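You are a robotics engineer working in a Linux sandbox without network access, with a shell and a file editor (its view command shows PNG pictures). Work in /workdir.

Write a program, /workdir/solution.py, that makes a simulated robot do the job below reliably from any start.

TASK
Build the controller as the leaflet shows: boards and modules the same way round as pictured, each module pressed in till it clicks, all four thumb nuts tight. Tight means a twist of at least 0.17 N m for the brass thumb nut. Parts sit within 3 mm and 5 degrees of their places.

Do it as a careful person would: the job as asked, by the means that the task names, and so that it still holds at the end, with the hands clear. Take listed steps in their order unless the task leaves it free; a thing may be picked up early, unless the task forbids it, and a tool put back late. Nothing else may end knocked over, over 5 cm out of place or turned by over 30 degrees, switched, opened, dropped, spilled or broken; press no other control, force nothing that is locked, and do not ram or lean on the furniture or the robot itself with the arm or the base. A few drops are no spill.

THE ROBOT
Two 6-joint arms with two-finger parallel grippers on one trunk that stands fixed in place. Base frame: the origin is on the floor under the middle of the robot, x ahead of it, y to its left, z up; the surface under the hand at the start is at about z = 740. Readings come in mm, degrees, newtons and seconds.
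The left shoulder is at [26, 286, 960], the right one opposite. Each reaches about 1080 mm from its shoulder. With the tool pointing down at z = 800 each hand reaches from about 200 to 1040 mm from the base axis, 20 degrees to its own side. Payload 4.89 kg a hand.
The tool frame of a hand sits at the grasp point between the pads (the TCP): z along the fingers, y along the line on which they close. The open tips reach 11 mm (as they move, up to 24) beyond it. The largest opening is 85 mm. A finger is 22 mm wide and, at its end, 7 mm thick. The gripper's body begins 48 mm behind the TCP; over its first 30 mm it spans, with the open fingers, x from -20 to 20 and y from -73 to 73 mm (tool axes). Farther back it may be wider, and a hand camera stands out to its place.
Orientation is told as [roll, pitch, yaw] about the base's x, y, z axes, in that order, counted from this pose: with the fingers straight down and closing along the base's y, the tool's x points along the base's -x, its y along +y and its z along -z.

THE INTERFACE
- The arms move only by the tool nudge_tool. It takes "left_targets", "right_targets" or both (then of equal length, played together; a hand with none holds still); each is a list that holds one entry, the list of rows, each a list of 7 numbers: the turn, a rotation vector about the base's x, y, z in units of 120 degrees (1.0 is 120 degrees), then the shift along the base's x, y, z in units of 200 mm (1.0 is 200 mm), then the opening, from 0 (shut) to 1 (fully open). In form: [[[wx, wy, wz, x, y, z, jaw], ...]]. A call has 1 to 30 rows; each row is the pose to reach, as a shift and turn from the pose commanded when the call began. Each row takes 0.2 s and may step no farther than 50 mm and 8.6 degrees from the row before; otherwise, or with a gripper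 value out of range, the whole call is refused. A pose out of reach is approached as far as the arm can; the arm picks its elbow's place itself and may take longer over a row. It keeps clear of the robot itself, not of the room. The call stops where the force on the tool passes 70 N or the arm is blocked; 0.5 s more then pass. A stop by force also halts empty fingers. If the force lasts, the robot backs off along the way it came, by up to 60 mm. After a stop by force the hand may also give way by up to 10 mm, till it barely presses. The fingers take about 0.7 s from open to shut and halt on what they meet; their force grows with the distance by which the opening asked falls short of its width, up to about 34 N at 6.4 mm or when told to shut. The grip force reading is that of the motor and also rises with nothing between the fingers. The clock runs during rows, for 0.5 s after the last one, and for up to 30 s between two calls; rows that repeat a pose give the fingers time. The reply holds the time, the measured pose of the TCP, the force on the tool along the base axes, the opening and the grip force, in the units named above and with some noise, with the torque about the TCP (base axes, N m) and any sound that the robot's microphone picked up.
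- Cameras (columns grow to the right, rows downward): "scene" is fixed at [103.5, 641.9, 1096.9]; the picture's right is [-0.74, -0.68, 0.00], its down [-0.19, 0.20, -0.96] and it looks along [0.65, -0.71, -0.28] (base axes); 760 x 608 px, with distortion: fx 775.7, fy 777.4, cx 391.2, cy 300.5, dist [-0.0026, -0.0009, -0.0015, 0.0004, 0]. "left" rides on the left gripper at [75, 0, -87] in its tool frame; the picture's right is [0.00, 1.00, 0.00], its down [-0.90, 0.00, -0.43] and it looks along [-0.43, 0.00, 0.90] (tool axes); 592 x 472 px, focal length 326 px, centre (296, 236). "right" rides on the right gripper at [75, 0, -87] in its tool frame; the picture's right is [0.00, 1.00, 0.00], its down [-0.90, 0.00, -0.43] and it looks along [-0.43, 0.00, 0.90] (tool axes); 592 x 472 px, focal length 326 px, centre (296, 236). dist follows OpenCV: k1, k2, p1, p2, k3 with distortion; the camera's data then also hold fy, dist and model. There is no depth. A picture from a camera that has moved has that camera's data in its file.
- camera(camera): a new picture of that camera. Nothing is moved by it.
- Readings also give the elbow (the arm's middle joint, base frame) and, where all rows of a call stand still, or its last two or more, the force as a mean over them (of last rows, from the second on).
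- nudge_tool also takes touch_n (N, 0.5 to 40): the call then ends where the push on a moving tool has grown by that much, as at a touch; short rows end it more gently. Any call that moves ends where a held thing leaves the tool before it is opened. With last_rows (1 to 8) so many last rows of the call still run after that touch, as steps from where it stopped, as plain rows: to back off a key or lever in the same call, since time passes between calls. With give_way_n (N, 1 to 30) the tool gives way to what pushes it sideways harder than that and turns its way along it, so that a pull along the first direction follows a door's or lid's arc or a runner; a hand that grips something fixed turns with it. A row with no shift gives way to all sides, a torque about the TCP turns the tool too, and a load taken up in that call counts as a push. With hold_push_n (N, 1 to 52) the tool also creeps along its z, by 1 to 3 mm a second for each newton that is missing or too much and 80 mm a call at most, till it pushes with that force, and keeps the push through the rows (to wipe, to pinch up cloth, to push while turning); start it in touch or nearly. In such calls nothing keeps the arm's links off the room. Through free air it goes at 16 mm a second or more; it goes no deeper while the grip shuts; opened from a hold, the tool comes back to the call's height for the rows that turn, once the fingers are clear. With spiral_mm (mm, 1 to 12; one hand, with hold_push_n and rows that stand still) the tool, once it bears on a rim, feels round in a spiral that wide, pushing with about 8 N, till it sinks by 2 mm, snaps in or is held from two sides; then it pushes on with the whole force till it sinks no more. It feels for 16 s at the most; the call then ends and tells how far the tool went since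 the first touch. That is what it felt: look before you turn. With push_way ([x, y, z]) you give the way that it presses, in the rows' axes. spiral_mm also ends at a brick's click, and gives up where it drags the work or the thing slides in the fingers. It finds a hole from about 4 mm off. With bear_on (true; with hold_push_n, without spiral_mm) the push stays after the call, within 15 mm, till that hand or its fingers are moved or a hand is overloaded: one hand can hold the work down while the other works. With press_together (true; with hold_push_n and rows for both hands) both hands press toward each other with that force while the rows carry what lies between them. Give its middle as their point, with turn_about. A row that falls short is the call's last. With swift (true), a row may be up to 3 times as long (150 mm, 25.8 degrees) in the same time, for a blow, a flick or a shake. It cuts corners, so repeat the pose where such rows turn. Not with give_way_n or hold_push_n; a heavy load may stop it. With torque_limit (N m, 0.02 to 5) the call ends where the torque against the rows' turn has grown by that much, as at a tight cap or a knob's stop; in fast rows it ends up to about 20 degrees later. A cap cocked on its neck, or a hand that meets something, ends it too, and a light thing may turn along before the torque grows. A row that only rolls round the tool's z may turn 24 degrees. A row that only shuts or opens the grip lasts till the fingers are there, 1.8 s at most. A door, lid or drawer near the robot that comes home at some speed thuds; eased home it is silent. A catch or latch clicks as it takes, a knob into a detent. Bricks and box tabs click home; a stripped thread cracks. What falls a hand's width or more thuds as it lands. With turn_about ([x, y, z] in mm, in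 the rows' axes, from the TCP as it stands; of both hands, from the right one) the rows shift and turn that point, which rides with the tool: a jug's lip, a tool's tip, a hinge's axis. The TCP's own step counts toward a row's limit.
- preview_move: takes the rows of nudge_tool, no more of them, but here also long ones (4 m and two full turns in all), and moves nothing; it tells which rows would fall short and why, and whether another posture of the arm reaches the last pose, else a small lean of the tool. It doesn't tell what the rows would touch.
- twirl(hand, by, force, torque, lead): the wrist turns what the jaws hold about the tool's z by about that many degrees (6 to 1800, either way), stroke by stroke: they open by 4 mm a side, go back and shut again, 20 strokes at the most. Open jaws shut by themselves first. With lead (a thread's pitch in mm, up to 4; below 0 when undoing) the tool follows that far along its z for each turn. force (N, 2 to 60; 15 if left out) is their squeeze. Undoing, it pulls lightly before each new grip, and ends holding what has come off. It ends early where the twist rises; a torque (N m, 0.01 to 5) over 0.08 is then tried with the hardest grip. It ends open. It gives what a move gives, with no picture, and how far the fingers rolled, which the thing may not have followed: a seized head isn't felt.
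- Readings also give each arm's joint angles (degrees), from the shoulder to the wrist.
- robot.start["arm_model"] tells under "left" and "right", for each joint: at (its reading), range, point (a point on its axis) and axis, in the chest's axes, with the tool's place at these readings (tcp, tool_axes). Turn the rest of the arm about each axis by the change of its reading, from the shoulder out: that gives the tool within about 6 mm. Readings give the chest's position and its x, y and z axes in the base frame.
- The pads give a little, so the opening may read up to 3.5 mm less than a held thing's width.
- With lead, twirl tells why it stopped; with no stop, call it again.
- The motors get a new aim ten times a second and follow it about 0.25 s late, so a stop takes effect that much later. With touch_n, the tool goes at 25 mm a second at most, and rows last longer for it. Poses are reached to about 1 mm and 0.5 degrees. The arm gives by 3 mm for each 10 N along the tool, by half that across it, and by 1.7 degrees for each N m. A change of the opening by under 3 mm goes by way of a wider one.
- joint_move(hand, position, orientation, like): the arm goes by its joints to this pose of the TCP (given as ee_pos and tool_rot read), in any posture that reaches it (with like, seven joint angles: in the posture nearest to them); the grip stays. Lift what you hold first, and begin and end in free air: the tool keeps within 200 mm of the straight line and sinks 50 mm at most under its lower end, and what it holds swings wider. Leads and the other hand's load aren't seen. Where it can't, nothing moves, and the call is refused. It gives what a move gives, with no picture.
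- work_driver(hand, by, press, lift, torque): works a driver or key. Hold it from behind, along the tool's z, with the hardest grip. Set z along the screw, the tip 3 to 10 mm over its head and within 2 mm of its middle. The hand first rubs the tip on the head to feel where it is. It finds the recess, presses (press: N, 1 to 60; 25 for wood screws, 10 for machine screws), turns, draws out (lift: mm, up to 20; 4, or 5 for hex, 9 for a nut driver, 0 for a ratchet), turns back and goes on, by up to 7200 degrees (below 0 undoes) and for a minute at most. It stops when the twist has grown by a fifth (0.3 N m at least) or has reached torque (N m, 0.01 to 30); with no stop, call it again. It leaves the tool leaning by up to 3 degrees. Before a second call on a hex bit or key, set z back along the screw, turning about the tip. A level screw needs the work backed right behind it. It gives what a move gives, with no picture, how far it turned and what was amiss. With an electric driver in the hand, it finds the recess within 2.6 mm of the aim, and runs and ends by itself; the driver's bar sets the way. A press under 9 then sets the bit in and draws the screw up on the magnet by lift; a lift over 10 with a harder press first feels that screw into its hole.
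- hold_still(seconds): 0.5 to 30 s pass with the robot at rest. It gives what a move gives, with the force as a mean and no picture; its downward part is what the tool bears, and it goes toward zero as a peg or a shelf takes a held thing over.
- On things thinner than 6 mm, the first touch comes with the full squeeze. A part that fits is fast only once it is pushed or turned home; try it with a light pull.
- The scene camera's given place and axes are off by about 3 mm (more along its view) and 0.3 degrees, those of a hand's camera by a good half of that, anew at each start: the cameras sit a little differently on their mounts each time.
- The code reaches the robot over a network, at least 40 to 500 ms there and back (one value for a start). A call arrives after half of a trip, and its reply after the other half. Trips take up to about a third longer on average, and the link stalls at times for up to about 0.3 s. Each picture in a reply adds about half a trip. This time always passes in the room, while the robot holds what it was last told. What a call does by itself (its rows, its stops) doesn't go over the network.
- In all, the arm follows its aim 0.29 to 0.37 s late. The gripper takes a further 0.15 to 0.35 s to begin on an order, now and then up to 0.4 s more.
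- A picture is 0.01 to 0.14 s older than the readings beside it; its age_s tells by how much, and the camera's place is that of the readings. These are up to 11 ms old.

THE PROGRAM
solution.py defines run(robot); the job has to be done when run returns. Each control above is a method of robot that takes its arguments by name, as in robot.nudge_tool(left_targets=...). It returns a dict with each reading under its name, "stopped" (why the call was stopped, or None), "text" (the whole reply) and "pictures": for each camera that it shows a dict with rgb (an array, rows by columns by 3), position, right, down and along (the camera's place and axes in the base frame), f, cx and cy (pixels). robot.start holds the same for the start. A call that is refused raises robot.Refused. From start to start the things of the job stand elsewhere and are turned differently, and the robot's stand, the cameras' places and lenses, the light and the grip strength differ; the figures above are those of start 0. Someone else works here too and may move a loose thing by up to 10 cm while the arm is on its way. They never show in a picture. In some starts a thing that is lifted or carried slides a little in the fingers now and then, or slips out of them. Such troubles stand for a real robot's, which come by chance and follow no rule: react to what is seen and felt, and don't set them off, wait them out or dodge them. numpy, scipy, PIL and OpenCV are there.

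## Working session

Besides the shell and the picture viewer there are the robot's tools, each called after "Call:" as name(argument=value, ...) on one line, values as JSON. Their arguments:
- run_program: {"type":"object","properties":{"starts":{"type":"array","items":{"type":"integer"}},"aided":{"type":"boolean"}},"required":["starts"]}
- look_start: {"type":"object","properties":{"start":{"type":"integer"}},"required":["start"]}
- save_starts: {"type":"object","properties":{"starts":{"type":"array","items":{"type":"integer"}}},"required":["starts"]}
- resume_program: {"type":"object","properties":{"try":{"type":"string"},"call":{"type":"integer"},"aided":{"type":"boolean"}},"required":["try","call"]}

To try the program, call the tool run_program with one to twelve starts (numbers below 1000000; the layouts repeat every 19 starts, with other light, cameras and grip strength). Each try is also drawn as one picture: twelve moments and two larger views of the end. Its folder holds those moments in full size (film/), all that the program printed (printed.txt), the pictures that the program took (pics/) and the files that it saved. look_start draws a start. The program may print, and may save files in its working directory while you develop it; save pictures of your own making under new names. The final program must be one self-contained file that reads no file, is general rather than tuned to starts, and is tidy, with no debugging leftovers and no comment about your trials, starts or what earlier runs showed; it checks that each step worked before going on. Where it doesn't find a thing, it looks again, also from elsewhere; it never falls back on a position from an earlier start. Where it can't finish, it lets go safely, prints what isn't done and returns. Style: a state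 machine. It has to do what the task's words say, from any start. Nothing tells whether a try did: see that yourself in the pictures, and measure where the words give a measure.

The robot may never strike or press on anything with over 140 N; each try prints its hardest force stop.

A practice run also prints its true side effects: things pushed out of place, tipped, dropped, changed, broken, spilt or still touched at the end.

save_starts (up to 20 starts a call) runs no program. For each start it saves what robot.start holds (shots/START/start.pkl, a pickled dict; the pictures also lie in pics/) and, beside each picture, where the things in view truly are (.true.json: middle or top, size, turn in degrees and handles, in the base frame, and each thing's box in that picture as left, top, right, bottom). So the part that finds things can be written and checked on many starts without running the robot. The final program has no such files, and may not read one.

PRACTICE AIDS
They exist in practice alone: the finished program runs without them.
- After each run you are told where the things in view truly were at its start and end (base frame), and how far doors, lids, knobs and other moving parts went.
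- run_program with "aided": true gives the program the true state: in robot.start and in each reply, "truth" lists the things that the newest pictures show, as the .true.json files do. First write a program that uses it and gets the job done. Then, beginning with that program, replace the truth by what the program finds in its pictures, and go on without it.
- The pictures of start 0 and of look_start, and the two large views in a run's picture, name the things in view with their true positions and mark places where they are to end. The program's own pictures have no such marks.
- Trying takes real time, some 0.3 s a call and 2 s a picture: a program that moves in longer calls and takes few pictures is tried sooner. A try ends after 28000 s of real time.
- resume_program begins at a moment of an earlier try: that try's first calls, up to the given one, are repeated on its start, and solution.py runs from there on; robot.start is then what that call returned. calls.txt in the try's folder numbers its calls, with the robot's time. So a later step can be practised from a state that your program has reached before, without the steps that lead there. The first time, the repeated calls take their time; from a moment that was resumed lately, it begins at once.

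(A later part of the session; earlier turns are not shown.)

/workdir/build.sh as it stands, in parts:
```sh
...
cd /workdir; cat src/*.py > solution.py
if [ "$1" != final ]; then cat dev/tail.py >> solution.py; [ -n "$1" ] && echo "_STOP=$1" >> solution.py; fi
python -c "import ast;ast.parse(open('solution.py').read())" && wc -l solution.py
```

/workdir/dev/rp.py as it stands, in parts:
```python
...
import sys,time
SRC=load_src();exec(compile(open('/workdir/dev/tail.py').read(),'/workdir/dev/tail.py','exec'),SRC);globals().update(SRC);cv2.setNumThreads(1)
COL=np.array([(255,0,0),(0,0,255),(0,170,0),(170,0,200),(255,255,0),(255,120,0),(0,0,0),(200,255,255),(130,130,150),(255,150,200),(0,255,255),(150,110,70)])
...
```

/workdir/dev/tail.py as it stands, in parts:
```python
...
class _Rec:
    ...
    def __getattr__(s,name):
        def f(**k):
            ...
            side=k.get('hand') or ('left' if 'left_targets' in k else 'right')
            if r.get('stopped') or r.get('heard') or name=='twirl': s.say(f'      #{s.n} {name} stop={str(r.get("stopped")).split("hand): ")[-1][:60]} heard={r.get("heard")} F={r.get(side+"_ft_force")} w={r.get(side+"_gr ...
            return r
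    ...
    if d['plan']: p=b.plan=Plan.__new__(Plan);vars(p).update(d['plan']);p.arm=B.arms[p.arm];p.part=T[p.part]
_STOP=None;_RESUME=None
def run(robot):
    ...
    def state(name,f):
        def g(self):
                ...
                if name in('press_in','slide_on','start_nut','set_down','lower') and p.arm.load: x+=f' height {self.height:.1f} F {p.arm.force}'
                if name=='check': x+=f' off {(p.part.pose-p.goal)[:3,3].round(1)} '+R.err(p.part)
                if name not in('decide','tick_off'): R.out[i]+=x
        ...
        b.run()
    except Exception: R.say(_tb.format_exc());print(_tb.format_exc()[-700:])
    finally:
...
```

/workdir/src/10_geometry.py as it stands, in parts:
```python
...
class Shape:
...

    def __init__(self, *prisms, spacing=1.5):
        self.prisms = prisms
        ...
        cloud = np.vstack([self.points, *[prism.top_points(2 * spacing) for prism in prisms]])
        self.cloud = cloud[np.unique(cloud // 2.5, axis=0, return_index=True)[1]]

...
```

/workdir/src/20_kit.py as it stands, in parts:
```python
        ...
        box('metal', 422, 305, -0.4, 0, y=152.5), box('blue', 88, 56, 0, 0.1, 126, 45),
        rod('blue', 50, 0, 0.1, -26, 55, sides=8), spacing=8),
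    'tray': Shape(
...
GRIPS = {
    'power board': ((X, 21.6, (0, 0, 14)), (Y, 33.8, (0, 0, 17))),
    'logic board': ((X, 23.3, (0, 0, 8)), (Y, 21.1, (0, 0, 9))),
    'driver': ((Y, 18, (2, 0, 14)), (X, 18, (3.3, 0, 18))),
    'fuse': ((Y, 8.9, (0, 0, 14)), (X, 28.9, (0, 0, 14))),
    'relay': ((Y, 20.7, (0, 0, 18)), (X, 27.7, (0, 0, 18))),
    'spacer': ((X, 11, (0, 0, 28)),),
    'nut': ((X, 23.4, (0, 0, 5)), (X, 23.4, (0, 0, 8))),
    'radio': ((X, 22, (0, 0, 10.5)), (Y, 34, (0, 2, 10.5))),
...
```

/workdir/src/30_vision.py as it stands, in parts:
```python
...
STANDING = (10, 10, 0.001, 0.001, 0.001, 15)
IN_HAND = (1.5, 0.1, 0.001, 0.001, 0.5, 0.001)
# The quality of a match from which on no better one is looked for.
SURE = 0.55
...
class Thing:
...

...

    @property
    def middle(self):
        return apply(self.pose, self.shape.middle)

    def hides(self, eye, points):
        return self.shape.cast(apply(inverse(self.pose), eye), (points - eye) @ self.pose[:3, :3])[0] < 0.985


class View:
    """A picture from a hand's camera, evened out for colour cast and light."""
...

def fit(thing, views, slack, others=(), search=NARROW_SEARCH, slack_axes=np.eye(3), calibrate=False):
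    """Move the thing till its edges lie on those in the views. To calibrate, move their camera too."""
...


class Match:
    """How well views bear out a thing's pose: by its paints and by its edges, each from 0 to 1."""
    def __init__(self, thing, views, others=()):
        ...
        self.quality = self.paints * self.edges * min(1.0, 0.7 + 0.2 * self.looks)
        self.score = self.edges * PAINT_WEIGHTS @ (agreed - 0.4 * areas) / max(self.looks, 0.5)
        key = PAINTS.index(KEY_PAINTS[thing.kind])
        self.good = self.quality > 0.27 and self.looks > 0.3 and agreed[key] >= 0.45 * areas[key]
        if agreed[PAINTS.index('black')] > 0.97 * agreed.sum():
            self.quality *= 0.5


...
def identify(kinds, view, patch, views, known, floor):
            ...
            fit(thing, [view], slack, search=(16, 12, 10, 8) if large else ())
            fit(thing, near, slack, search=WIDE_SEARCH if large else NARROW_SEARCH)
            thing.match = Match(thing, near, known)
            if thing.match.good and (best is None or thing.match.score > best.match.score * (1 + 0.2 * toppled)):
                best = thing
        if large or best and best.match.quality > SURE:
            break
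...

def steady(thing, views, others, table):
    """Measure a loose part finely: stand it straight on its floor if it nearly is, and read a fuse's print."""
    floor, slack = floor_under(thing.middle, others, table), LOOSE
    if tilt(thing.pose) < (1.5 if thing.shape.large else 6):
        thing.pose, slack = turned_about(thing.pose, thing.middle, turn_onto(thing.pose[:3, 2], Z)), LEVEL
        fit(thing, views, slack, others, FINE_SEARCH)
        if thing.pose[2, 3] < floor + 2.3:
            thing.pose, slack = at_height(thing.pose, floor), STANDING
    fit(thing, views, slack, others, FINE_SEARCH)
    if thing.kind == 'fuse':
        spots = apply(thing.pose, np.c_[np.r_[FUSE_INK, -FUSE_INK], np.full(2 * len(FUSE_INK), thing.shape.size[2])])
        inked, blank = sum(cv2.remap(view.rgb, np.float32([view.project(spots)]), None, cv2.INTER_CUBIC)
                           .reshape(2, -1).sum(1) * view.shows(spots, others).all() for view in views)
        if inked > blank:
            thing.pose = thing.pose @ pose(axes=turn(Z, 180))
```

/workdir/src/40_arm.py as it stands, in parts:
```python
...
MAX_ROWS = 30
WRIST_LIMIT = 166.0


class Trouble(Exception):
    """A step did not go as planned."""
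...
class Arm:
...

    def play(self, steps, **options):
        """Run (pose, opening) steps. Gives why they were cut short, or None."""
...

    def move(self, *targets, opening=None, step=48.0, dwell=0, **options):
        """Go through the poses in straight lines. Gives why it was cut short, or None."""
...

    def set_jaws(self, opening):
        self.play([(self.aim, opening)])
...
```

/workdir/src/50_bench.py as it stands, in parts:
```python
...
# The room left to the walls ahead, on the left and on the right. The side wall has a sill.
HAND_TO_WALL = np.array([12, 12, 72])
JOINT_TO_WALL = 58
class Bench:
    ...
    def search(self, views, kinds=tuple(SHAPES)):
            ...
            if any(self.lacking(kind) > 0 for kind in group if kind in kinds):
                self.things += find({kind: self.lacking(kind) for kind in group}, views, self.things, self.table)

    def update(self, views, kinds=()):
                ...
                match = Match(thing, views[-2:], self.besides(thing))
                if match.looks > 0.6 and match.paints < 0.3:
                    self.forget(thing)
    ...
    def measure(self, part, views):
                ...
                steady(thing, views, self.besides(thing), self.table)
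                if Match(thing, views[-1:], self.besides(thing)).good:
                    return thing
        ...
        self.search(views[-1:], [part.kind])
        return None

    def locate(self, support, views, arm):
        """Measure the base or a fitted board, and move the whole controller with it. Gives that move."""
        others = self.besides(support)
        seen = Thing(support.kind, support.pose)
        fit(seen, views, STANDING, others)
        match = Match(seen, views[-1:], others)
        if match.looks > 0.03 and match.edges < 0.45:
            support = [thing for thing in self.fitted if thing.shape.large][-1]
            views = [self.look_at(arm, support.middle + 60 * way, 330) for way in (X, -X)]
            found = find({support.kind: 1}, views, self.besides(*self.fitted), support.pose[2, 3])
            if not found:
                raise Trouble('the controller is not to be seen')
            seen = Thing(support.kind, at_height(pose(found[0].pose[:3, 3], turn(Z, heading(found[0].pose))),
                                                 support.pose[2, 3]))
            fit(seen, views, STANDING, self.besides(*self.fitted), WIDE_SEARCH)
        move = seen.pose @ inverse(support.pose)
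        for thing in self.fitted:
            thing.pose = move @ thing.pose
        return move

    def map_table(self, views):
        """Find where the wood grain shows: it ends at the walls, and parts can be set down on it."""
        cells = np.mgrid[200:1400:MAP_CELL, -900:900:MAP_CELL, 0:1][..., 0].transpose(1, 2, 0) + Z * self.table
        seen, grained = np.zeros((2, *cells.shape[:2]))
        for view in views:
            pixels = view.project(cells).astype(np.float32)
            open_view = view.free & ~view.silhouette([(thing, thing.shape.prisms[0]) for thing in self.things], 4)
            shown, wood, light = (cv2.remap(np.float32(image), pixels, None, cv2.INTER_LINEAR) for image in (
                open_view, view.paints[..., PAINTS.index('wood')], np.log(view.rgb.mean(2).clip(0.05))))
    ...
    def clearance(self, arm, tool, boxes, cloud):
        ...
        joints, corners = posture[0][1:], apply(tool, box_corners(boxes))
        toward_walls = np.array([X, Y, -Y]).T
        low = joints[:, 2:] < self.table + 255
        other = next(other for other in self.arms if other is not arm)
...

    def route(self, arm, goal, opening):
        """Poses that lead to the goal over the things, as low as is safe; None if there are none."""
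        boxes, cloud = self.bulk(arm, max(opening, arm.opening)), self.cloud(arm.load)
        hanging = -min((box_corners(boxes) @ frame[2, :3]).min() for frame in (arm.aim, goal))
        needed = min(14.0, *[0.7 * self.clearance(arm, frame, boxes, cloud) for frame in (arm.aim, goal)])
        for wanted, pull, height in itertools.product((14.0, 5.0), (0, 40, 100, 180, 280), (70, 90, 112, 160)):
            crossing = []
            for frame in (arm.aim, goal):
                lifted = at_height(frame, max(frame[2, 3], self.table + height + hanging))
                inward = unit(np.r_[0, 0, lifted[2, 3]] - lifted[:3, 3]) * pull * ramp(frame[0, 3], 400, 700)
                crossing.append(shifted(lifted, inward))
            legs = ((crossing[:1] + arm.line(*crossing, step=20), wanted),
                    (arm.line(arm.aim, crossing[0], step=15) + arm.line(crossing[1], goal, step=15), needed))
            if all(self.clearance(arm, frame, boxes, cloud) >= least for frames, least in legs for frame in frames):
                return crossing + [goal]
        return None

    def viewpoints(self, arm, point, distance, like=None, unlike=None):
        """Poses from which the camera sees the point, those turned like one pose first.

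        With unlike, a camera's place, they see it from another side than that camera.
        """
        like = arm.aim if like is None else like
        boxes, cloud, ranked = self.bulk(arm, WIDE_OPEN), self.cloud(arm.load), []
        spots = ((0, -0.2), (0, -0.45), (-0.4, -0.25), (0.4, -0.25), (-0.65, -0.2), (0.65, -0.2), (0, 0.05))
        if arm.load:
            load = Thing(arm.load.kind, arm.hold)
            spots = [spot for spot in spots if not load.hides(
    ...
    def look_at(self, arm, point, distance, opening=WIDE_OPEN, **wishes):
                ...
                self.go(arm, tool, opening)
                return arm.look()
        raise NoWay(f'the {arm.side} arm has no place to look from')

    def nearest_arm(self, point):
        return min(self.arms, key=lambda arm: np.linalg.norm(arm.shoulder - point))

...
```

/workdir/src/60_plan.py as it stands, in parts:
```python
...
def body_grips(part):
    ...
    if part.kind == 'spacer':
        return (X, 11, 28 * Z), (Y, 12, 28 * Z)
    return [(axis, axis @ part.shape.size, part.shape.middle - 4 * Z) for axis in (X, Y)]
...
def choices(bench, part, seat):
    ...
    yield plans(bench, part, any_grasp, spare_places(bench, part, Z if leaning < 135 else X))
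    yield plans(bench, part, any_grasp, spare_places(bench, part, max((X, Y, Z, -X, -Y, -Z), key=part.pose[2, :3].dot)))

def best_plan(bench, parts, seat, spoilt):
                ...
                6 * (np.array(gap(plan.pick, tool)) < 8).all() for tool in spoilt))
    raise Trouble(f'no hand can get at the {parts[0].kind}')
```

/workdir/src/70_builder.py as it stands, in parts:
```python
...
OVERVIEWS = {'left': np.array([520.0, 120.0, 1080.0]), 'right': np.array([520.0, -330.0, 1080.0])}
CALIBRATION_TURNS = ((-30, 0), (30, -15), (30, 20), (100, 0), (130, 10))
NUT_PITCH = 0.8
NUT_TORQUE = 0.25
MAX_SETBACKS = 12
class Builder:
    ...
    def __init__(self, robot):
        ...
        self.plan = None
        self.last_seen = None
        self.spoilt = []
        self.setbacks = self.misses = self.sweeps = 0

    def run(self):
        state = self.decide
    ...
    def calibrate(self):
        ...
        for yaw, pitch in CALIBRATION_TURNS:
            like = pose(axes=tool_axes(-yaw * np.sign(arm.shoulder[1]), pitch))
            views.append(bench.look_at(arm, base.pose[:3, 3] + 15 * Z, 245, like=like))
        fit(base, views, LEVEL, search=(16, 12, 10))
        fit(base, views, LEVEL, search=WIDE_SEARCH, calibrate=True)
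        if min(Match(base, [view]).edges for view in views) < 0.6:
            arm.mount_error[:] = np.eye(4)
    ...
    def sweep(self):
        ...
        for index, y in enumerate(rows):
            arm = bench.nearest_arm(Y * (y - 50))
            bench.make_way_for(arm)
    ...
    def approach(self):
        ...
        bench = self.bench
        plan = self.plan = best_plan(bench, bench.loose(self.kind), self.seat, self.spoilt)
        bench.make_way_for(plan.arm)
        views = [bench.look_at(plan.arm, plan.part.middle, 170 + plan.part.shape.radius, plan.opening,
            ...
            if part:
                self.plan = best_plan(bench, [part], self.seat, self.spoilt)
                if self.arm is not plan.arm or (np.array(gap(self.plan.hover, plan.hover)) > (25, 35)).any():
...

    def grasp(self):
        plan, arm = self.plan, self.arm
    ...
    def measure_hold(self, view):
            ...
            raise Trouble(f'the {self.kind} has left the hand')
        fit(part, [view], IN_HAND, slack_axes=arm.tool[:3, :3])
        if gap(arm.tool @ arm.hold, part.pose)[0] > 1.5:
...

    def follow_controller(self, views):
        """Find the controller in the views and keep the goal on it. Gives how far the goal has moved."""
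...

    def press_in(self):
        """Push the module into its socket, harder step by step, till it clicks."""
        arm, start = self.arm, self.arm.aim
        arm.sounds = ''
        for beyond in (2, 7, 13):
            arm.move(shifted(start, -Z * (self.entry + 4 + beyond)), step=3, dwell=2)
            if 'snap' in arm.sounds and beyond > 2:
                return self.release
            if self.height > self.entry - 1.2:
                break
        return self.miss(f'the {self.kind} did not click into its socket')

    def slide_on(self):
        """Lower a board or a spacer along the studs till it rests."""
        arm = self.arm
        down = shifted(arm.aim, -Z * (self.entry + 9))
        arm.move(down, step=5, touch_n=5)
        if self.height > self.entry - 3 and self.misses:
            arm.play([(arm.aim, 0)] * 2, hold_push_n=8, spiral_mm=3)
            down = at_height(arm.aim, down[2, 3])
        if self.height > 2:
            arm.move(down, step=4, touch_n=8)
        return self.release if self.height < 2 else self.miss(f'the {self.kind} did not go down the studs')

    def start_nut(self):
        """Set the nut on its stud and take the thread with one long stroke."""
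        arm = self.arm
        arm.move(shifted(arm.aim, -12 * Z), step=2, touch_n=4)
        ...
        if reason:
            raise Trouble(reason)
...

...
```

View /workdir/v/a.png

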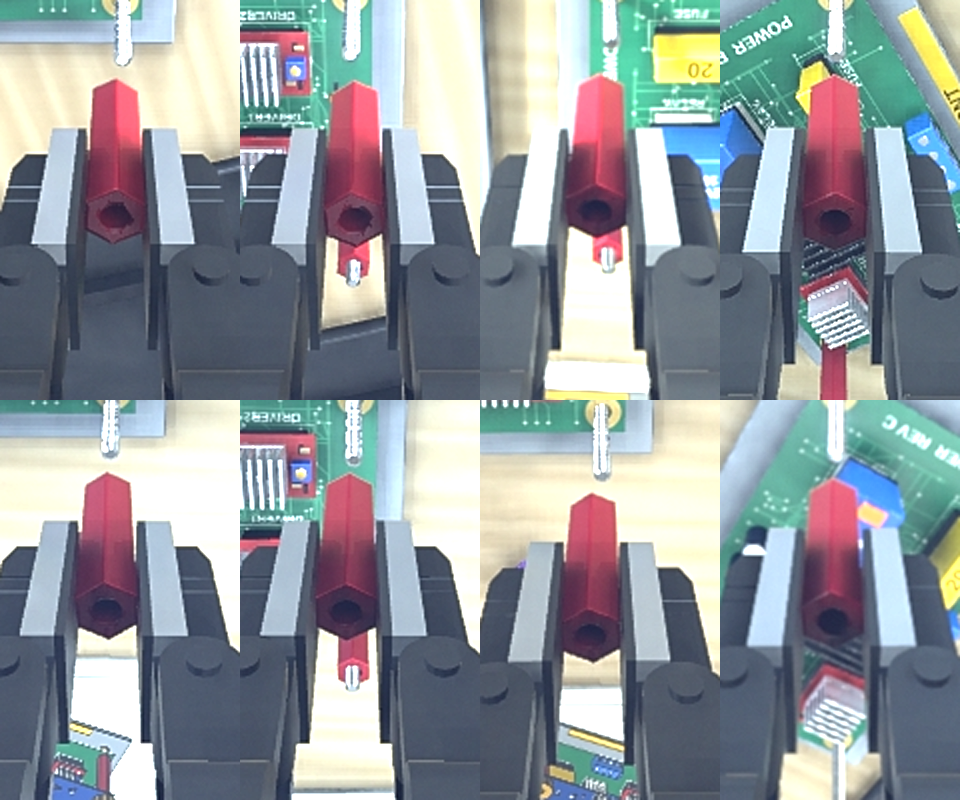

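```bash
cd /workdir && python - <<'EOF'
from dev.ed import *
between('30','def fit(','class Match','''def fit(thing, views, slack, others=(), search=NARROW_SEARCH, pivot=None, calibrate=False):
    """Move the thing till its edges lie on those in the views. To calibrate, move their camera too.

    The slack counts along and about the axes of the pivot, a pose; by default that is the thing's middle.
    """
    pivot = pose(thing.middle) if pivot is None else pivot
    undo, axes = inverse(thing.pose), np.eye(12)
    axes[:6, :6] = np.kron(np.eye(2), pivot[:3, :3])
    stiffness = axes @ np.diag(1 / np.r_[slack, MOUNT_SLACK] ** 2) @ axes.T
    for reach in search:
        moved, matrix, error = thing.pose @ undo, stiffness.copy(), views[0].mount_error
        centre = apply(moved, pivot[:3, 3])
        pull = -stiffness @ np.r_[centre - pivot[:3, 3], turn_vector(moved[:3, :3]),
                                  error[:3, 3] * calibrate, turn_vector(error[:3, :3]) * calibrate]
        for view in views:
            points, normals, offsets, clear = view.edges(thing, reach, others)
            local = apply(inverse(view.camera), points)
            across = view.focal / local[:, 2:] * np.c_[normals, -(normals * local[:, :2]).sum(1) / local[:, 2]]
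            outward = across @ view.camera[:3, :3].T
            rates = np.c_[outward, np.radians(np.cross(points - centre, outward)),
                          np.c_[across, np.radians(np.cross(local, across))] * -float(calibrate)]
            weights = clear / (1 + (offsets / (0.35 * reach)) ** 2)
            matrix += rates.T @ (rates * weights[:, None])
            pull += rates.T @ (weights * offsets)
        step = np.linalg.solve(matrix, pull)
        thing.pose = shifted(turned_about(thing.pose, centre, turn(step[3:6], 1)), step[:3])
        error[:] = error @ pose(step[6:9], turn(step[9:], 1))


''')
sub('30',"IN_HAND = (1.5, 0.1, 0.001, 0.001, 0.5, 0.001)\n","IN_HAND = (0.001, 1, 3, 0.001, 3, 0.001)\nMOUNT_SLACK = (1.5, 1.5, 2.5, 0.15, 0.15, 0.15)\n")
EOF
cat > dev/inhand.py <<'EOF'
from dev.rp import *
K=SRC['_KIND'];W={};ims=[]
for d in sorted(glob.glob(f'/workdir/runs/{sys.argv[1]}*')):
    r=Run(d.split('/')[-1]);S=r.d['snaps']
    for i,(n,name,_) in enumerate(S[:-1]):
        if name!='grasp' or S[i+1][1]!='carry': continue
        n=S[i+1][0];b=r.builder(n,'carry');a=b.arm;kind=a.load.kind;rows=[]
        for m in (n,n+2,n+4):
            if m not in r.d['looks'] or r.d['looks'][m][2]<5 or r.d['looks'][m][2]>40: break
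            v=r.view(m);tool=v.hand.pose;t=Thing(kind,tool@a.hold);fit(t,[v],IN_HAND,pivot=tool@pose(18*Z));h=inverse(tool)@t.pose;M=Match(t,[v])
            rows.append(np.r_[(h-a.hold)[:3,3],turn_vector(h[:3,:3]@a.hold[:3,:3].T)[1],M.edges])
        if len(rows)==3: W.setdefault(kind,[]).append(rows)
for k,v in W.items():
    v=np.array(v);dd=v[:,2]-v[:,0];print(k,len(v),'abs',v[:,2].mean(0),v[:,2].std(0),'diff',dd.mean(0)[:4],dd.std(0)[:4],np.abs(dd).max(0)[:4])
EOF
export OMP_NUM_THREADS=1; python -m dev.inhand 011; cat > /tmp/t.py <<'EOF'
from dev.rp import *
r=Run(3);b=r.builder(181,'check');v=r.view(182);t=b.plan.part;t.pose=b.plan.goal;print(fm(Match(t,[v],b.bench.besides(t))))
u=v.project(t.middle).astype(int);w=np.s_[u[1]-70:u[1]+70,u[0]-70:u[0]+70]
save('a',np.hstack([up(v.raw[w],3),zoom(v,t,70,3),up(labels(v)[w].astype(np.uint8),3)]));print(v.raw[u[1]+12,u[0]-15],v.rgb[u[1]+12,u[0]-15])
EOF
python /tmp/t.py
```

```text
power board 8 abs [-0.   -0.12 -0.12 -0.01  0.76] [0.23 0.69 0.86 0.65 0.07] diff [0.05 0.06 0.16 0.14] [0.27 0.57 0.48 0.76] [0.41 1.   0.76 1.19]
driver 16 abs [-0.14 -0.16 -0.07 -0.37  0.77] [0.73 0.47 1.32 2.02 0.08] diff [ 0.43 -0.25  0.61  1.16] [0.74 0.59 0.94 2.02] [2.12 1.34 2.94 5.75]
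fuse 9 abs [-0.01  0.21 -0.16 -0.03  0.79] [0.31 0.46 1.5  0.86 0.08] diff [-0.09  0.19  0.38 -0.26] [0.34 0.61 0.79 0.92] [0.7  1.07 1.37 1.96]
relay 7 abs [ 0.04  0.16 -0.07  0.09  0.81] [0.2  0.24 0.61 0.45 0.04] diff [ 0.23 -0.02  0.12  0.53] [0.3  0.23 0.62 0.7 ] [0.67 0.48 1.23 1.55]
spacer 26 abs [-0.23 -0.08 -0.02 -0.37  0.67] [0.32 0.46 0.89 0.53 0.08] diff [ 0.03 -0.02  0.06  0.06] [0.25 0.36 0.58 0.4 ] [0.59 0.71 1.46 0.98]
logic board 4 abs [ 0.01 -0.8   0.16  0.01  0.76] [0.13 0.34 0.37 0.5  0.1 ] diff [-0.02 -0.16  0.22 -0.08] [0.04 0.79 0.42 0.16] [0.07 1.17 0.83 0.28]
nut 1 abs [ 0.18  0.59 -0.39  0.99  0.62] [0. 0. 0. 0. 0.] diff [ 0.11  0.92 -1.36  0.58] [0. 0. 0. 0.] [0.11 0.92 1.36 0.58]
(0.40,0.85,looks 1.00,q 0.31,s 1,False)
[69 98 99] [0.59 0.75 0.67]
```

View /workdir/v/a.png

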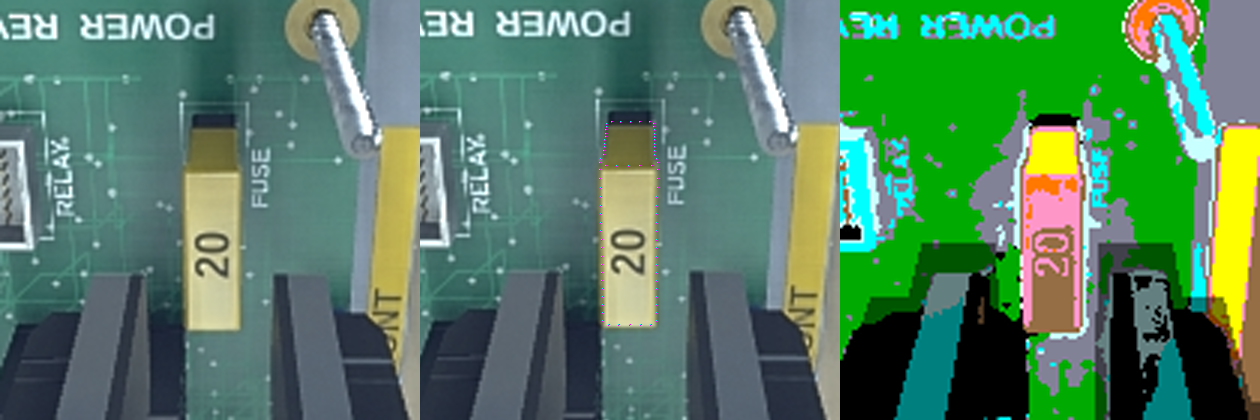

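```bash
cd /workdir && python - <<'EOF'
from dev.ed import *
# geometry / kit
sub('10',"def __init__(self, *prisms, spacing=1.5):","def __init__(self, *prisms, spacing=1.5, margin=0.0):")
sub('10',"""        self.cloud = cloud[""","""        cloud += margin * np.sign(cloud - self.middle)
        self.cloud = cloud[""")
sub('20',"sides=8), spacing=8),","sides=8), spacing=6, margin=4),")
sub('20',"'spacer': ((X, 11, (0, 0, 28)),),","'spacer': ((Y, 12, (0, 0, 28)),),")
sub('20',"((X, 23.3, (0, 0, 8)), (Y, 21.1, (0, 0, 9)))","((X, 24, (0, 0, 8)), (Y, 22, (0, 0, 9)))")
sub('20',"((X, 21.6, (0, 0, 14)), (Y, 33.8, (0, 0, 17)))","((X, 22, (0, 0, 14)), (Y, 34, (0, 0, 17)))")
sub('20',"((X, 23.4, (0, 0, 5)), (X, 23.4, (0, 0, 8)))","((X, 24, (0, 0, 4)), (X, 24, (0, 0, 7)))")
sub('20',"((Y, 20.7, (0, 0, 18)), (X, 27.7, (0, 0, 18)))","((Y, 21, (0, 0, 18)), (X, 28, (0, 0, 18)))")
sub('60',"return (X, 11, 28 * Z), (Y, 12, 28 * Z)","return GRIPS['spacer']")
# vision
sub('30',"""        if agreed[PAINTS.index('black')] > 0.97 * agreed.sum():
            self.quality *= 0.5
""","""        self.confirms = self.good or self.edges > 0.65
""")
sub('30',"""        self.score = self.edges""","""        if agreed[PAINTS.index('black')] > 0.97 * agreed.sum():
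            self.quality *= 0.55
        self.score = self.edges""")
sub('30',"""            fit(thing, near, slack, search=WIDE_SEARCH if large else NARROW_SEARCH)
""","""            fit(thing, near, slack, search=WIDE_SEARCH if large else NARROW_SEARCH)
            if not large and thing.bottom < floor - 2:
                sight = view.camera[:3, 3] - thing.middle
                thing.pose = shifted(thing.pose, sight * (floor - 2 - thing.bottom) / sight[2])
""")
sub('30',"""    def hides(self""","""    @property
    def bottom(self):
        return apply(self.pose, self.shape.corners)[:, 2].min()

    @property
    def upmost_axis(self):
        return max((X, Y, Z, -X, -Y, -Z), key=self.pose[2, :3].dot)

    def hides(self""")
sub('60',"max((X, Y, Z, -X, -Y, -Z), key=part.pose[2, :3].dot)","part.upmost_axis")
between('30','def steady(',"    if thing.kind == 'fuse':",'''def steady(thing, views, others, table):
    """Measure a loose part finely: lay it flat on its floor if it nearly is, and read a fuse's print."""
    slack, large = LOOSE, thing.shape.large
    if thing.kind in REPEATS and 45 < tilt(thing.pose) < 135:
        thing.pose = thing.pose @ pose(axes=turn(Z, heading(thing.pose.T[:, 2:])))
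    up = thing.pose[:3, :3] @ thing.upmost_axis
    if up[2] > np.cos(np.radians(1.5 if large else 6)):
        thing.pose, slack = turned_about(thing.pose, thing.middle, turn_onto(up, Z)), LEVEL
        fit(thing, views, slack, others, FINE_SEARCH)
        afloat = thing.bottom - floor_under(thing.middle, others, table)
        if afloat < (2 if large else 3.5):
            thing.pose, slack = shifted(thing.pose, -afloat * Z), STANDING
    fit(thing, views, slack, others, FINE_SEARCH)
''')
sub('30',"turn(Z, heading(thing.pose.T[:, 2:]))","turn(Z, np.degrees(np.arctan2(thing.pose[2, 1], thing.pose[2, 0])))")
sub('30',"IN_HAND = (0.001, 1, 3, 0.001, 3, 0.001)\n","PART_IN_HAND = (0.001, 1, 3, 0.001, 1, 0.001)\nBOARD_IN_HAND = (1, 1, 1, 0.1, 1, 0.1)\n")
# bench
sub('50',"""                self.things += find({kind: self.lacking(kind) for kind in group}, views, self.things, self.table)
""","""                found = find({kind: self.lacking(kind) for kind in group}, views, self.things, self.table)
                self.things += [thing for thing in found if (thing.middle @ TOWARD_WALLS < self.walls).all()]
""")
sub('50',"        toward_walls = np.array([X, Y, -Y]).T\n","");sub('50',"toward_walls","TOWARD_WALLS",0)
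sub('50',"HAND_TO_WALL = ","TOWARD_WALLS = np.array([X, Y, -Y]).T\nHAND_TO_WALL = ")
sub('50',"if match.looks > 0.6 and match.paints < 0.3:","if match.looks > 0.6 and match.paints < 0.3 and match.edges < 0.55:")
sub('50',"if Match(thing, views[-1:], self.besides(thing)).good:","if Match(thing, views[-1:], self.besides(thing)).confirms:")
between('50','    def locate(','    def map_table','''    def locate(self, support, views, arm):
        """Follow the controller by its top board, then measure the support itself. Gives the support's move."""
        before, top = support.pose, [thing for thing in self.fitted if thing.shape.large][-1]
        seen, match = self.refitted(top, views)
        if match.looks > 0.05 and match.edges < 0.5:
            views = [self.look_at(arm, top.middle + 60 * way, 330) for way in (X, -X)]
            found = find({top.kind: 1}, views, self.besides(*self.fitted), top.pose[2, 3])
            if not found:
                raise Trouble('the controller is not to be seen')
            seen.pose = at_height(pose(found[0].pose[:3, 3], turn(Z, heading(found[0].pose))), top.pose[2, 3])
            fit(seen, views, STANDING, self.besides(*self.fitted), WIDE_SEARCH)
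        if match.looks > 0.05:
            move = seen.pose @ inverse(top.pose)
            for thing in self.fitted:
                thing.pose = move @ thing.pose
        if support is not top:
            seen, match = self.refitted(support, views)
            if match.looks > 0.05 and match.edges > 0.65 and gap(seen.pose, support.pose)[0] < 2.5:
                support.pose = seen.pose
        return support.pose @ inverse(before)

    def refitted(self, thing, views, slack=STANDING):
        """A copy of the thing fitted to the views, and how well the last of them bears it out."""
        seen, others = Thing(thing.kind, thing.pose), self.besides(thing)
        fit(seen, views, slack, others)
        return seen, Match(seen, views[-1:], others)

''')
between('50','    def route(','    def viewpoints','''    def route(self, arm, goal, opening):
        """Poses that lead to the goal over the things, as low as is safe; None if there are none."""
        boxes, cloud = self.bulk(arm, max(opening, arm.opening)), self.cloud(arm.load)
        hanging = -min((box_corners(boxes) @ frame[2, :3]).min() for frame in (arm.aim, goal))

        def is_free(frames, least, bulk):
            return all(self.clearance(arm, frame, bulk, cloud) >= least
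                       for leg in zip(frames, frames[1:]) for frame in arm.line(*leg, step=15)[::-1])

        def ways_up(end, level, bulk):
            least = np.clip(0.7 * self.clearance(arm, end, bulk, cloud), -1, 12)
            inward = -unit(end[:3, 3] * [1, 1, 0]) * ramp(end[0, 3], 400, 700)
            for pull in (0, 50, 120, 220):
                top = at_height(shifted(end, pull * inward), max(end[2, 3], level))
                ways = [end, top], [end, backed_off(end, 30), top], [end, shifted(end, 0.6 * pull * inward), top]
                if self.clearance(arm, top, boxes, cloud) >= 5:
                    yield from [way for way in ways if is_free(way, least, bulk)][:1]

        for least, height in itertools.product((12, 5), (70, 90, 112, 160)):
            level = self.table + height + hanging
            for out, back in itertools.product(ways_up(arm.aim, level, self.bulk(arm, arm.opening)),
                                               ways_up(goal, level, self.bulk(arm, opening))):
                if is_free([out[-1], back[-1]], least, boxes):
                    return out, back[::-1]
        return None

''')
between('50','    def go(','    def nearest_arm','''    def go(self, arm, goal, opening=WIDE_OPEN):
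        """Move to the goal. Empty jaws take their new opening on the way across."""
        opening = arm.jaw if arm.load else opening
        route = self.route(arm, goal, opening)
        if route is None:
            raise NoWay(f'there is no free way for the {arm.side} arm')
        up, down = route
        reason = arm.play([(frame, arm.jaw) for frame in arm.path(up)]
                          + [(frame, opening) for frame in arm.path(up[-1:] + down) + [goal]])
        if reason:
            raise Trouble(reason)

    def look_at(self, arm, point, distance, opening=WIDE_OPEN, **wishes):
        for tool in itertools.islice(self.viewpoints(arm, point, distance, **wishes), 0, 12, 3):
            with contextlib.suppress(NoWay):
                self.go(arm, tool, opening)
                return arm.look()
        raise NoWay(f'the {arm.side} arm has no place to look from')

''')
sub('50','"""Poses that lead to the goal over the things, as low as is safe; None if there are none."""','"""The way up from the arm\'s pose and the way down to the goal, with a low, free crossing between."""')
# arm
between('40','    def move(','    def set_jaws','''    def move(self, target, opening=None, step=48.0, dwell=0, **options):
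        """Go to the pose in a straight line. Gives why it was cut short, or None."""
        frames = self.line(self.aim, target, step) + [target] * dwell
        return self.play([(frame, self.jaw if opening is None else opening) for frame in frames], **options)

    def push(self, force):
        """Aim lower, by no more than the arm gives, till it presses down with that force."""
        for _ in range(6):
            missing = force - self.force[2]
            if missing < 2.5:
                break
            self.move(shifted(self.aim, -Z * ARM_GIVE * missing), step=2, dwell=2)

    def feel_for_hole(self, force):
        self.move(at_height(self.aim, self.tool[2, 3]))
        self.play([(self.aim, self.jaw)] * 2, hold_push_n=force, spiral_mm=3)

''')
sub('40','    def play(','''    def path(self, frames):
        return [frame for leg in zip(frames, frames[1:]) if max(gap(*leg)) > 0.1 for frame in self.line(*leg)]

    def play(''')
sub('40',"WRIST_LIMIT = 166.0\n","WRIST_LIMIT = 166.0\n# How far the arm gives for each newton that it presses down with.\nARM_GIVE = 0.48\n")
# builder
sub('70',"CALIBRATION_TURNS = ((-30, 0), (30, -15), (30, 20), (100, 0), (130, 10))","CALIBRATION_TURNS = ((120, 15), (60, 0), (0, -20), (0, 15), (-65, 15), (-130, 0))")
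sub('70',"tool_axes(-yaw * np.sign(arm.shoulder[1]), pitch))\n            views.append(bench.look_at(arm, base.pose[:3, 3] + 15 * Z, 245","tool_axes(yaw * np.sign(arm.shoulder[1]), pitch))\n            views.append(bench.look_at(arm, base.pose[:3, 3] + 15 * Z, 225")
sub('70',"""        if min(Match(base""","""        if abs(base.pose[2, 3] - bench.table) < 2.5:
            base.pose = at_height(base.pose, bench.table)
            fit(base, views, STANDING, search=FINE_SEARCH, calibrate=True)
        if min(Match(base""")
sub('70',"""        arm.look()
        return self.carry
""","""        reason = arm.move(backed_off(arm.aim, HOVER), step=20)
        if reason:
            raise Trouble(reason)
        return self.carry
""")
sub('70',"""        plan = self.plan = best_plan(bench, bench.loose(self.kind), self.seat, self.spoilt)
""","""        plan = self.plan = self.choose(bench.loose(self.kind))
""")
sub('70',"self.plan = best_plan(bench, [part], self.seat, self.spoilt)","self.plan = self.choose([part])")
sub('70',"""    def grasp(self):""",'''    def choose(self, parts):
        """The best plan for one of the parts. Where there is none, they are to be looked at again."""
        plan = best_plan(self.bench, parts, self.seat, self.spoilt)
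        if plan is None:
            self.lose(parts[0])
            raise Trouble(f'no hand can get at the {self.kind}')
        return plan

    def lose(self, part):
        self.bench.forget(part)
        self.last_seen = part.middle

    def grasp(self):''')
sub('60',"    raise Trouble(f'no hand can get at the {parts[0].kind}')","    return None")
sub('70',"""        self.last_seen = None
        for distance in (300, 240):
            other_eye = views[0].camera[:3, 3] if views else None
            views.append(bench.look_at(self.arm, point, distance, unlike=other_eye))
""","""        arm, self.last_seen = bench.nearest_arm(point), None
        bench.make_way_for(arm)
        for distance in (300, 240):
            other_eye = views[0].camera[:3, 3] if views else None
            views.append(bench.look_at(arm, point, distance, unlike=other_eye))
""")
sub('50',"key=lambda arm: np.linalg.norm(arm.shoulder - point))","key=lambda arm: np.linalg.norm(arm.shoulder + 70 * Y - point))")
sub('70',"bench.nearest_arm(Y * (y - 50))","bench.nearest_arm(Y * y)")
between('70',"        fit(part, [view], IN_HAND","    def follow_controller",'''        held, tried = part.pose, []
        slack = BOARD_IN_HAND if part.shape.large else PART_IN_HAND
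        for slid in (0, 4, 8):
            part.pose = shifted(held, -slid * Z)
            fit(part, [view], slack, pivot=backed_off(arm.tool, -18))
            tried.append((Match(part, [view]).edges - 0.01 * slid, part.pose))
        part.pose = max(tried, key=lambda entry: entry[0])[1]
        if part.shape.large or (np.array(gap(held, part.pose)) > (2.5, 4)).any():
            arm.hold = inverse(arm.tool) @ part.pose

''')
between('70',"    def press_in(","    def miss(",'''    def press_in(self):
        """Push the module into its socket till it clicks."""
        arm = self.arm
        arm.sounds = ''
        arm.push(PRESS_FORCE)
        if 'snap' not in arm.sounds and self.height > self.entry / 2:
            arm.feel_for_hole(PRESS_FORCE)
        if 'snap' not in arm.sounds and self.height < self.entry - 1.5:
            arm.push(1.6 * PRESS_FORCE)
        if 'snap' not in arm.sounds:
            self.miss(f'the {self.kind} did not click into its socket')
        return self.release

    def slide_on(self):
        """Ease a board or a spacer over the tips of the studs, and lower it till it rests."""
        arm = self.arm
        arm.move(shifted(arm.aim, -9 * Z), step=1.5, dwell=2)
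        if arm.force[2] > 4:
            arm.feel_for_hole(8)
        for _ in range(3):
            if 1.5 < self.height < self.entry - 2:
                arm.move(shifted(arm.aim, -Z * (self.height + 3)), step=5, touch_n=10)
        if self.height > 3.5:
            self.miss(f'the {self.kind} did not go down the studs')
        return self.release

    def start_nut(self):
        """Set the nut on its stud and take the thread with one long stroke."""
        arm = self.arm
        arm.move(shifted(arm.aim, -7 * Z), step=1.5, dwell=2)
        arm.push(6)
        if self.height > self.entry - 0.3 and self.misses < 2:
            self.miss('the nut did not sink onto its stud')
        axis = (arm.aim @ arm.hold)[:3, 3]
        stroke = np.arange(8, min(290, WRIST_LIMIT - arm.posture(arm.aim)[1]), 8)
        reason = arm.play([(shifted(turned_about(arm.aim, axis, turn(Z, -angle)), -Z * NUT_PITCH * angle / 360), 0)
                           for angle in stroke], torque_limit=0.15)
        if reason:
            raise Trouble(reason)
        return self.release

''')
sub('70',"NUT_PITCH = 0.8\n","PRESS_FORCE = 17.0\nNUT_PITCH = 0.8\n")
between('70',"        self.follow_controller([view])","        bench.fitted.append(part)",'''        part.pose = at_height(self.plan.goal, (part.pose if self.kind == 'nut' else self.seat)[2, 3])
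        if not part.shape.large:
            self.follow_controller([view])
        seen, match = bench.refitted(part, [view])
        part.pose = seen.pose
        if not match.confirms or np.linalg.norm((part.pose - self.seat)[:2, 3]) > 3:
            self.lose(part)
            raise Trouble(f'the {self.kind} is not at its place')
''')
T='dev/tail.py'
sub(T,"_STOP=None;","print=lambda *a:None\n_STOP=None;")
sub(T,";print(_tb.format_exc()[-700:])","")
sub(T,"or name=='twirl':","or name=='twirl' or 'spiral_mm' in k:")
sub(T,'''{name} stop={str(r.get("stopped")).split("hand): ")[-1][:60]}''','''{"SPIRAL" if "spiral_mm" in k else name} stop={str(r.get("stopped")).split("hand): ")[-1][:60].replace("the force on the tool changed by as much as was asked; the c","touch")}''')
sub(T,"if name=='check':","if name=='grasp': x+=f' w {p.arm.opening}'\n                if name=='check':")
EOF
cat > dev/sum.py <<'EOF'
import glob,re,sys
for f in sorted(glob.glob(f'/workdir/runs/{sys.argv[1]}*/trace.txt'),key=lambda f:int(f.split('start')[1].split('/')[0])):
    L=open(f).read().split('\n');out=[];last=None
    for i,l in enumerate(L):
        if 'TROUBLE' in l or 'REFUSED' in l or 'Error' in l:
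            t=re.sub(r'stopped in row \d+ \(\w+ hand\): |; the comm.*|!! TROUBLE |the ','',l.strip());k=re.sub(r'#\d+','',t)
            if k==last: out[-1]+='+'
            else: out.append(t[:110])
            last=k
    s=int(f.split('start')[1].split('/')[0])
    print(f'{s} (L{s%19})',L[-2][:60],'spirals',sum('SPIRAL' in l for l in L),'via table',sum('set_down #' in l for l in L),'\n    '*bool(out)+'; '.join(out[:14]))
EOF
cat > /tmp/t.py <<'EOF'
from dev.rp import *
for s in (0,4):
    r=Run(s);b=r.builder(9999,'approach');B=b.bench
    for t in B.things: t.pose=pose(t.pose[:3,3],Rotation.from_matrix(t.pose[:3,:3]).as_matrix())
    t0=time.time();p=b.choose(B.loose(b.kind));t1=time.time();print(p.pick[:3,2:].T,p.final,[[f[:3,3].round() for f in w] for w in B.route(p.arm,p.hover,p.opening)],t1-t0,time.time()-t1)
EOF
python /tmp/t.py; ./build.sh
```

```text
1683 solution.py
```

```bash
cd /workdir && sed -i "s/;globals().update(SRC);/;SRC.pop('print');globals().update(SRC);/" dev/rp.py && python /tmp/t.py
```

```text
[[   0.31    0.17   -0.94]
 [ 878.71 -230.67  782.23]] True [[array([ 926., -314.,  845.]), array([ 926., -314.,  845.])], [array([ 867., -237.,  835.]), array([ 867., -237.,  818.])]] 0.06300950050354004 0.1935138702392578
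[[   0.57    0.03   -0.82]
 [ 916.62 -203.67  769.7 ]] False [[array([724., -32., 852.]), array([724., -32., 852.])], [array([ 895., -205.,  839.]), array([ 895., -205.,  801.])]] 3.4532837867736816 0.6524660587310791
```

Call:
run_program(starts=[0,4,8,17], aided=true)

```text
start 0: the program ran to its end; ended at 2112 s after 909 calls; force stops 0; side effects: none; picture: runs/012_start0/film.png
truly, at the start (base frame, mm): controller base middle [668.0, 40.0, 775.0], turned -90.0 degrees; power board middle [502.0, 157.0, 756.0], turned -67.0 degrees; logic board middle [742.0, 298.0, 765.0], turned -90.0 degrees; long red spacer middle [488.0, -163.0, 763.0], turned 134.0 degrees; long red spacer middle [766.0, -390.0, 763.0], turned 168.0 degrees; long red spacer middle [737.0, -138.0, 767.0], turned -17.0 degrees; long red spacer middle [652.0, -74.0, 763.0], turned 26.0 degrees; motor driver module middle [652.0, -379.0, 753.0], turned 146.0 degrees; motor driver module middle [888.0, -289.0, 753.0], turned 116.0 degrees; plug-in relay middle [884.0, -227.0, 758.0], turned 25.0 degrees; blade fuse middle [603.0, -133.0, 758.0], turned 29.0 degrees; processor module middle [467.0, -40.0, 750.0], turned 51.0 degrees; radio module middle [778.0, -106.0, 754.0], turned -80.0 degrees; terminal plug middle [792.0, 115.0, 752.0], turned 30.0 degrees; terminal plug middle [797.0, 3.0, 752.0], turned -171.0 degrees; brass thumb nut middle [554.0, -353.0, 746.0], turned -163.0 degrees
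truly, at the end (base frame, mm): controller base middle [666.0, 39.0, 775.0], turned -89.0 degrees; power board middle [666.0, 38.0, 771.0], turned -89.0 degrees; logic board middle [664.0, 38.0, 814.0], turned -89.0 degrees; long red spacer middle [625.0, -34.0, 780.0], turned -148.0 degrees; long red spacer middle [707.0, 111.0, 780.0], turned 97.0 degrees; long red spacer middle [624.0, 110.0, 780.0], turned -35.0 degrees; motor driver module middle [687.0, 80.0, 772.0], turned -89.0 degrees; motor driver module middle [645.0, 79.0, 772.0], turned -89.0 degrees; plug-in relay middle [686.0, -4.0, 777.0], turned -89.0 degrees; blade fuse middle [644.0, -6.0, 773.0], turned -89.0 degrees; processor module middle [513.0, 6.0, 750.0], turned -5.0 degrees; radio module middle [669.0, -1.0, 816.0], turned -89.0 degrees; terminal plug middle [792.0, 115.0, 752.0], turned 30.0 degrees; brass thumb nut middle [709.0, -33.0, 811.0], turned -88.0 degrees; brass thumb nut middle [707.0, 111.0, 811.0], turned 82.0 degrees; brass thumb nut middle [625.0, -34.0, 811.0], turned -174.0 degrees

start 4: the program ran to its end; ended at 738 s after 412 calls; force stops 0; side effects: ctl nut0 is still touched; picture: runs/012_start4/film.png
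truly, at the start (base frame, mm): controller base middle [768.0, 40.0, 775.0], turned -90.0 degrees; power board middle [653.0, 286.0, 769.0], turned -155.0 degrees; logic board middle [823.0, 346.0, 765.0], turned -75.0 degrees; long red spacer middle [934.0, -203.0, 746.0], turned -94.0 degrees; long red spacer middle [654.0, 37.0, 763.0], turned -62.0 degrees; long red spacer middle [645.0, -316.0, 763.0], turned -110.0 degrees; long red spacer middle [879.0, 36.0, 763.0], turned 95.0 degrees; motor driver module middle [616.0, -225.0, 753.0], turned 158.0 degrees; motor driver module middle [656.0, -375.0, 753.0], turned -61.0 degrees; plug-in relay middle [561.0, -152.0, 758.0], turned -70.0 degrees; blade fuse middle [1031.0, -181.0, 754.0], turned 45.0 degrees; processor module middle [1027.0, -255.0, 750.0], turned 112.0 degrees; radio module middle [894.0, 85.0, 750.0], turned 130.0 degrees; terminal plug middle [637.0, -16.0, 752.0], turned -71.0 degrees; terminal plug middle [724.0, -189.0, 756.0], turned 107.0 degrees; brass thumb nut middle [515.0, -160.0, 746.0], turned -24.0 degrees
truly, at the end (base frame, mm): controller base middle [768.0, 40.0, 775.0], turned -90.0 degrees; power board middle [767.0, 40.0, 771.0], turned -90.0 degrees; logic board middle [765.0, 40.0, 814.0], turned -90.0 degrees; long red spacer middle [726.0, 113.0, 780.0], turned -31.0 degrees; long red spacer middle [725.0, -31.0, 780.0], turned -88.0 degrees; processor module middle [1027.0, -255.0, 750.0], turned 112.0 degrees; radio module middle [894.0, 85.0, 750.0], turned 130.0 degrees; terminal plug middle [637.0, -16.0, 752.0], turned -71.0 degrees; terminal plug middle [724.0, -189.0, 756.0], turned 107.0 degrees; brass thumb nut middle [516.0, -161.0, 785.0], turned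 -23.0 degrees; brass thumb nut middle [871.0, -5.0, 746.0], turned 74.0 degrees; brass thumb nut middle [828.0, -378.0, 746.0], turned 53.0 degrees; brass thumb nut middle [778.0, -344.0, 746.0], turned 7.0 degrees; module tray middle [778.0, -200.0, 749.0], turned -90.0 degrees

start 8: the program ran to its end; ended at 1616 s after 601 calls; force stops 0; side effects: none; picture: runs/012_start8/film.png
truly, at the start (base frame, mm): controller base middle [604.0, 58.0, 775.0], turned 175.0 degrees; power board middle [498.0, 288.0, 766.0], turned -115.0 degrees; logic board middle [691.0, 296.0, 765.0], turned -177.0 degrees; long red spacer middle [600.0, -155.0, 767.0], turned -151.0 degrees; long red spacer middle [795.0, 106.0, 763.0], turned -166.0 degrees; long red spacer middle [510.0, -168.0, 763.0], turned -39.0 degrees; long red spacer middle [874.0, -356.0, 763.0], turned -140.0 degrees; motor driver module middle [611.0, -388.0, 753.0], turned 179.0 degrees; motor driver module middle [538.0, -47.0, 753.0], turned 121.0 degrees; plug-in relay middle [548.0, -370.0, 758.0], turned -149.0 degrees; blade fuse middle [469.0, -226.0, 754.0], turned -6.0 degrees; processor module middle [757.0, -262.0, 754.0], turned 119.0 degrees; radio module middle [772.0, -59.0, 750.0], turned -98.0 degrees; terminal plug middle [666.0, -129.0, 756.0], turned -75.0 degrees; terminal plug middle [599.0, -114.0, 756.0], turned -34.0 degrees; brass thumb nut middle [811.0, -159.0, 748.0], turned 153.0 degrees
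truly, at the end (base frame, mm): controller base middle [600.0, 57.0, 775.0], turned 176.0 degrees; power board middle [600.0, 56.0, 771.0], turned 176.0 degrees; logic board middle [601.0, 59.0, 814.0], turned 176.0 degrees; long red spacer middle [526.0, 19.0, 780.0], turned 176.0 degrees; long red spacer middle [669.0, 9.0, 780.0], turned -66.0 degrees; long red spacer middle [532.0, 103.0, 780.0], turned -132.0 degrees; motor driver module middle [640.0, 32.0, 772.0], turned 176.0 degrees; plug-in relay middle [556.0, 40.0, 777.0], turned 176.0 degrees; processor module middle [756.0, -261.0, 754.0], turned 119.0 degrees; radio module middle [562.0, 56.0, 816.0], turned 176.0 degrees; terminal plug middle [665.0, -129.0, 756.0], turned -75.0 degrees; terminal plug middle [598.0, -114.0, 756.0], turned -34.0 degrees; brass thumb nut middle [675.0, 93.0, 811.0], turned -83.0 degrees; brass thumb nut middle [669.0, 10.0, 811.0], turned -79.0 degrees; brass thumb nut middle [526.0, 20.0, 811.0], turned -89.0 degrees; brass thumb nut middle [532.0, 104.0, 811.0], turned 91.0 degrees

start 17: the program ran to its end; ended at 4387 s after 1947 calls; force stops 0; side effects: none; picture: runs/012_start17/film.png
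truly, at the start (base frame, mm): controller base middle [668.0, 33.0, 775.0], turned -89.0 degrees; power board middle [553.0, 260.0, 770.0], turned 61.0 degrees; logic board middle [722.0, 372.0, 765.0], turned -78.0 degrees; long red spacer middle [503.0, -209.0, 763.0], turned -115.0 degrees; long red spacer middle [599.0, -204.0, 767.0], turned -138.0 degrees; long red spacer middle [481.0, -14.0, 763.0], turned -110.0 degrees; long red spacer middle [671.0, -422.0, 763.0], turned -79.0 degrees; motor driver module middle [785.0, -15.0, 753.0], turned -67.0 degrees; motor driver module middle [709.0, -372.0, 753.0], turned 42.0 degrees; plug-in relay middle [459.0, -167.0, 758.0], turned -102.0 degrees; blade fuse middle [818.0, -343.0, 754.0], turned 29.0 degrees; processor module middle [829.0, -192.0, 749.0], turned -10.0 degrees; radio module middle [600.0, -136.0, 754.0], turned 83.0 degrees; terminal plug middle [569.0, 20.0, 752.0], turned -24.0 degrees; terminal plug middle [556.0, 80.0, 752.0], turned -98.0 degrees; brass thumb nut middle [785.0, 125.0, 746.0], turned -170.0 degrees
truly, at the end (base frame, mm): controller base middle [669.0, 33.0, 775.0], turned -87.0 degrees; power board middle [669.0, 32.0, 771.0], turned -87.0 degrees; logic board middle [666.0, 33.0, 814.0], turned -87.0 degrees; long red spacer middle [631.0, -41.0, 780.0], turned -86.0 degrees; long red spacer middle [707.0, 107.0, 780.0], turned -31.0 degrees; long red spacer middle [623.0, 102.0, 780.0], turned -84.0 degrees; motor driver module middle [646.0, 73.0, 772.0], turned -87.0 degrees; motor driver module middle [688.0, 76.0, 772.0], turned -87.0 degrees; plug-in relay middle [690.0, -9.0, 777.0], turned -86.0 degrees; blade fuse middle [648.0, -11.0, 773.0], turned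 -87.0 degrees; processor module middle [449.0, 25.0, 749.0], turned -29.0 degrees; radio module middle [673.0, -6.0, 816.0], turned -87.0 degrees; terminal plug middle [569.0, 20.0, 752.0], turned -24.0 degrees; terminal plug middle [556.0, 80.0, 752.0], turned -98.0 degrees; brass thumb nut middle [707.0, 107.0, 811.0], turned -96.0 degrees; brass thumb nut middle [715.0, -37.0, 811.0], turned 98.0 degrees
```

```bash
cd /workdir; python -m dev.sum 012
```

```text
0 (L0) END t=2112 real 3091 cpu 336 left 3 calls 909 mem 360 spirals 1 via table 0 
    grasp #62 fingers did not shut on power board; approach #66 power board is no longer where it was; approach #537 processor lies otherwise than it seemed; carry #551 held thing left tool; sweep #588 no processor is to be seen++; approach #678 no hand can get at processor; sweep #714 no processor is to be seen++++++
4 (L4) END t=737 real 985 cpu 128 left 8 calls 412 mem 248 spirals 2 via table 2 
    carry #397 left arm has no place to look from++++++++++++; carry #410 there is no free way for left arm++
8 (L8) END t=1616 real 2493 cpu 170 left 3 calls 601 mem 234 spirals 1 via table 1 
    grasp #64 fingers did not shut on power board; approach #68 power board is no longer where it was; approach #290 spacer lies otherwise than it seemed; start_nut #448 nut did not sink onto its stud; approach #575 out of reach; approach #577 processor is no longer where it was++; approach #592 arm was blocked (arm near other arm); approach #593 out of reach+++++++
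17 (L17) END t=4387 real 5487 cpu 1016 left 3 calls 1947 mem 394 spirals 2 via table 49 
    start_nut #350 nut did not sink onto its stud; carry #523 held thing left tool; approach #553 radio is no longer where it was; carry #612 held thing left tool; grasp #834 fingers did not shut on radio++++++; carry #1746 held thing left tool; approach #1814 processor is no longer where it was++++++++++; approach #1897 no hand can get at processor; approach #1945 processor is no longer where it was
```

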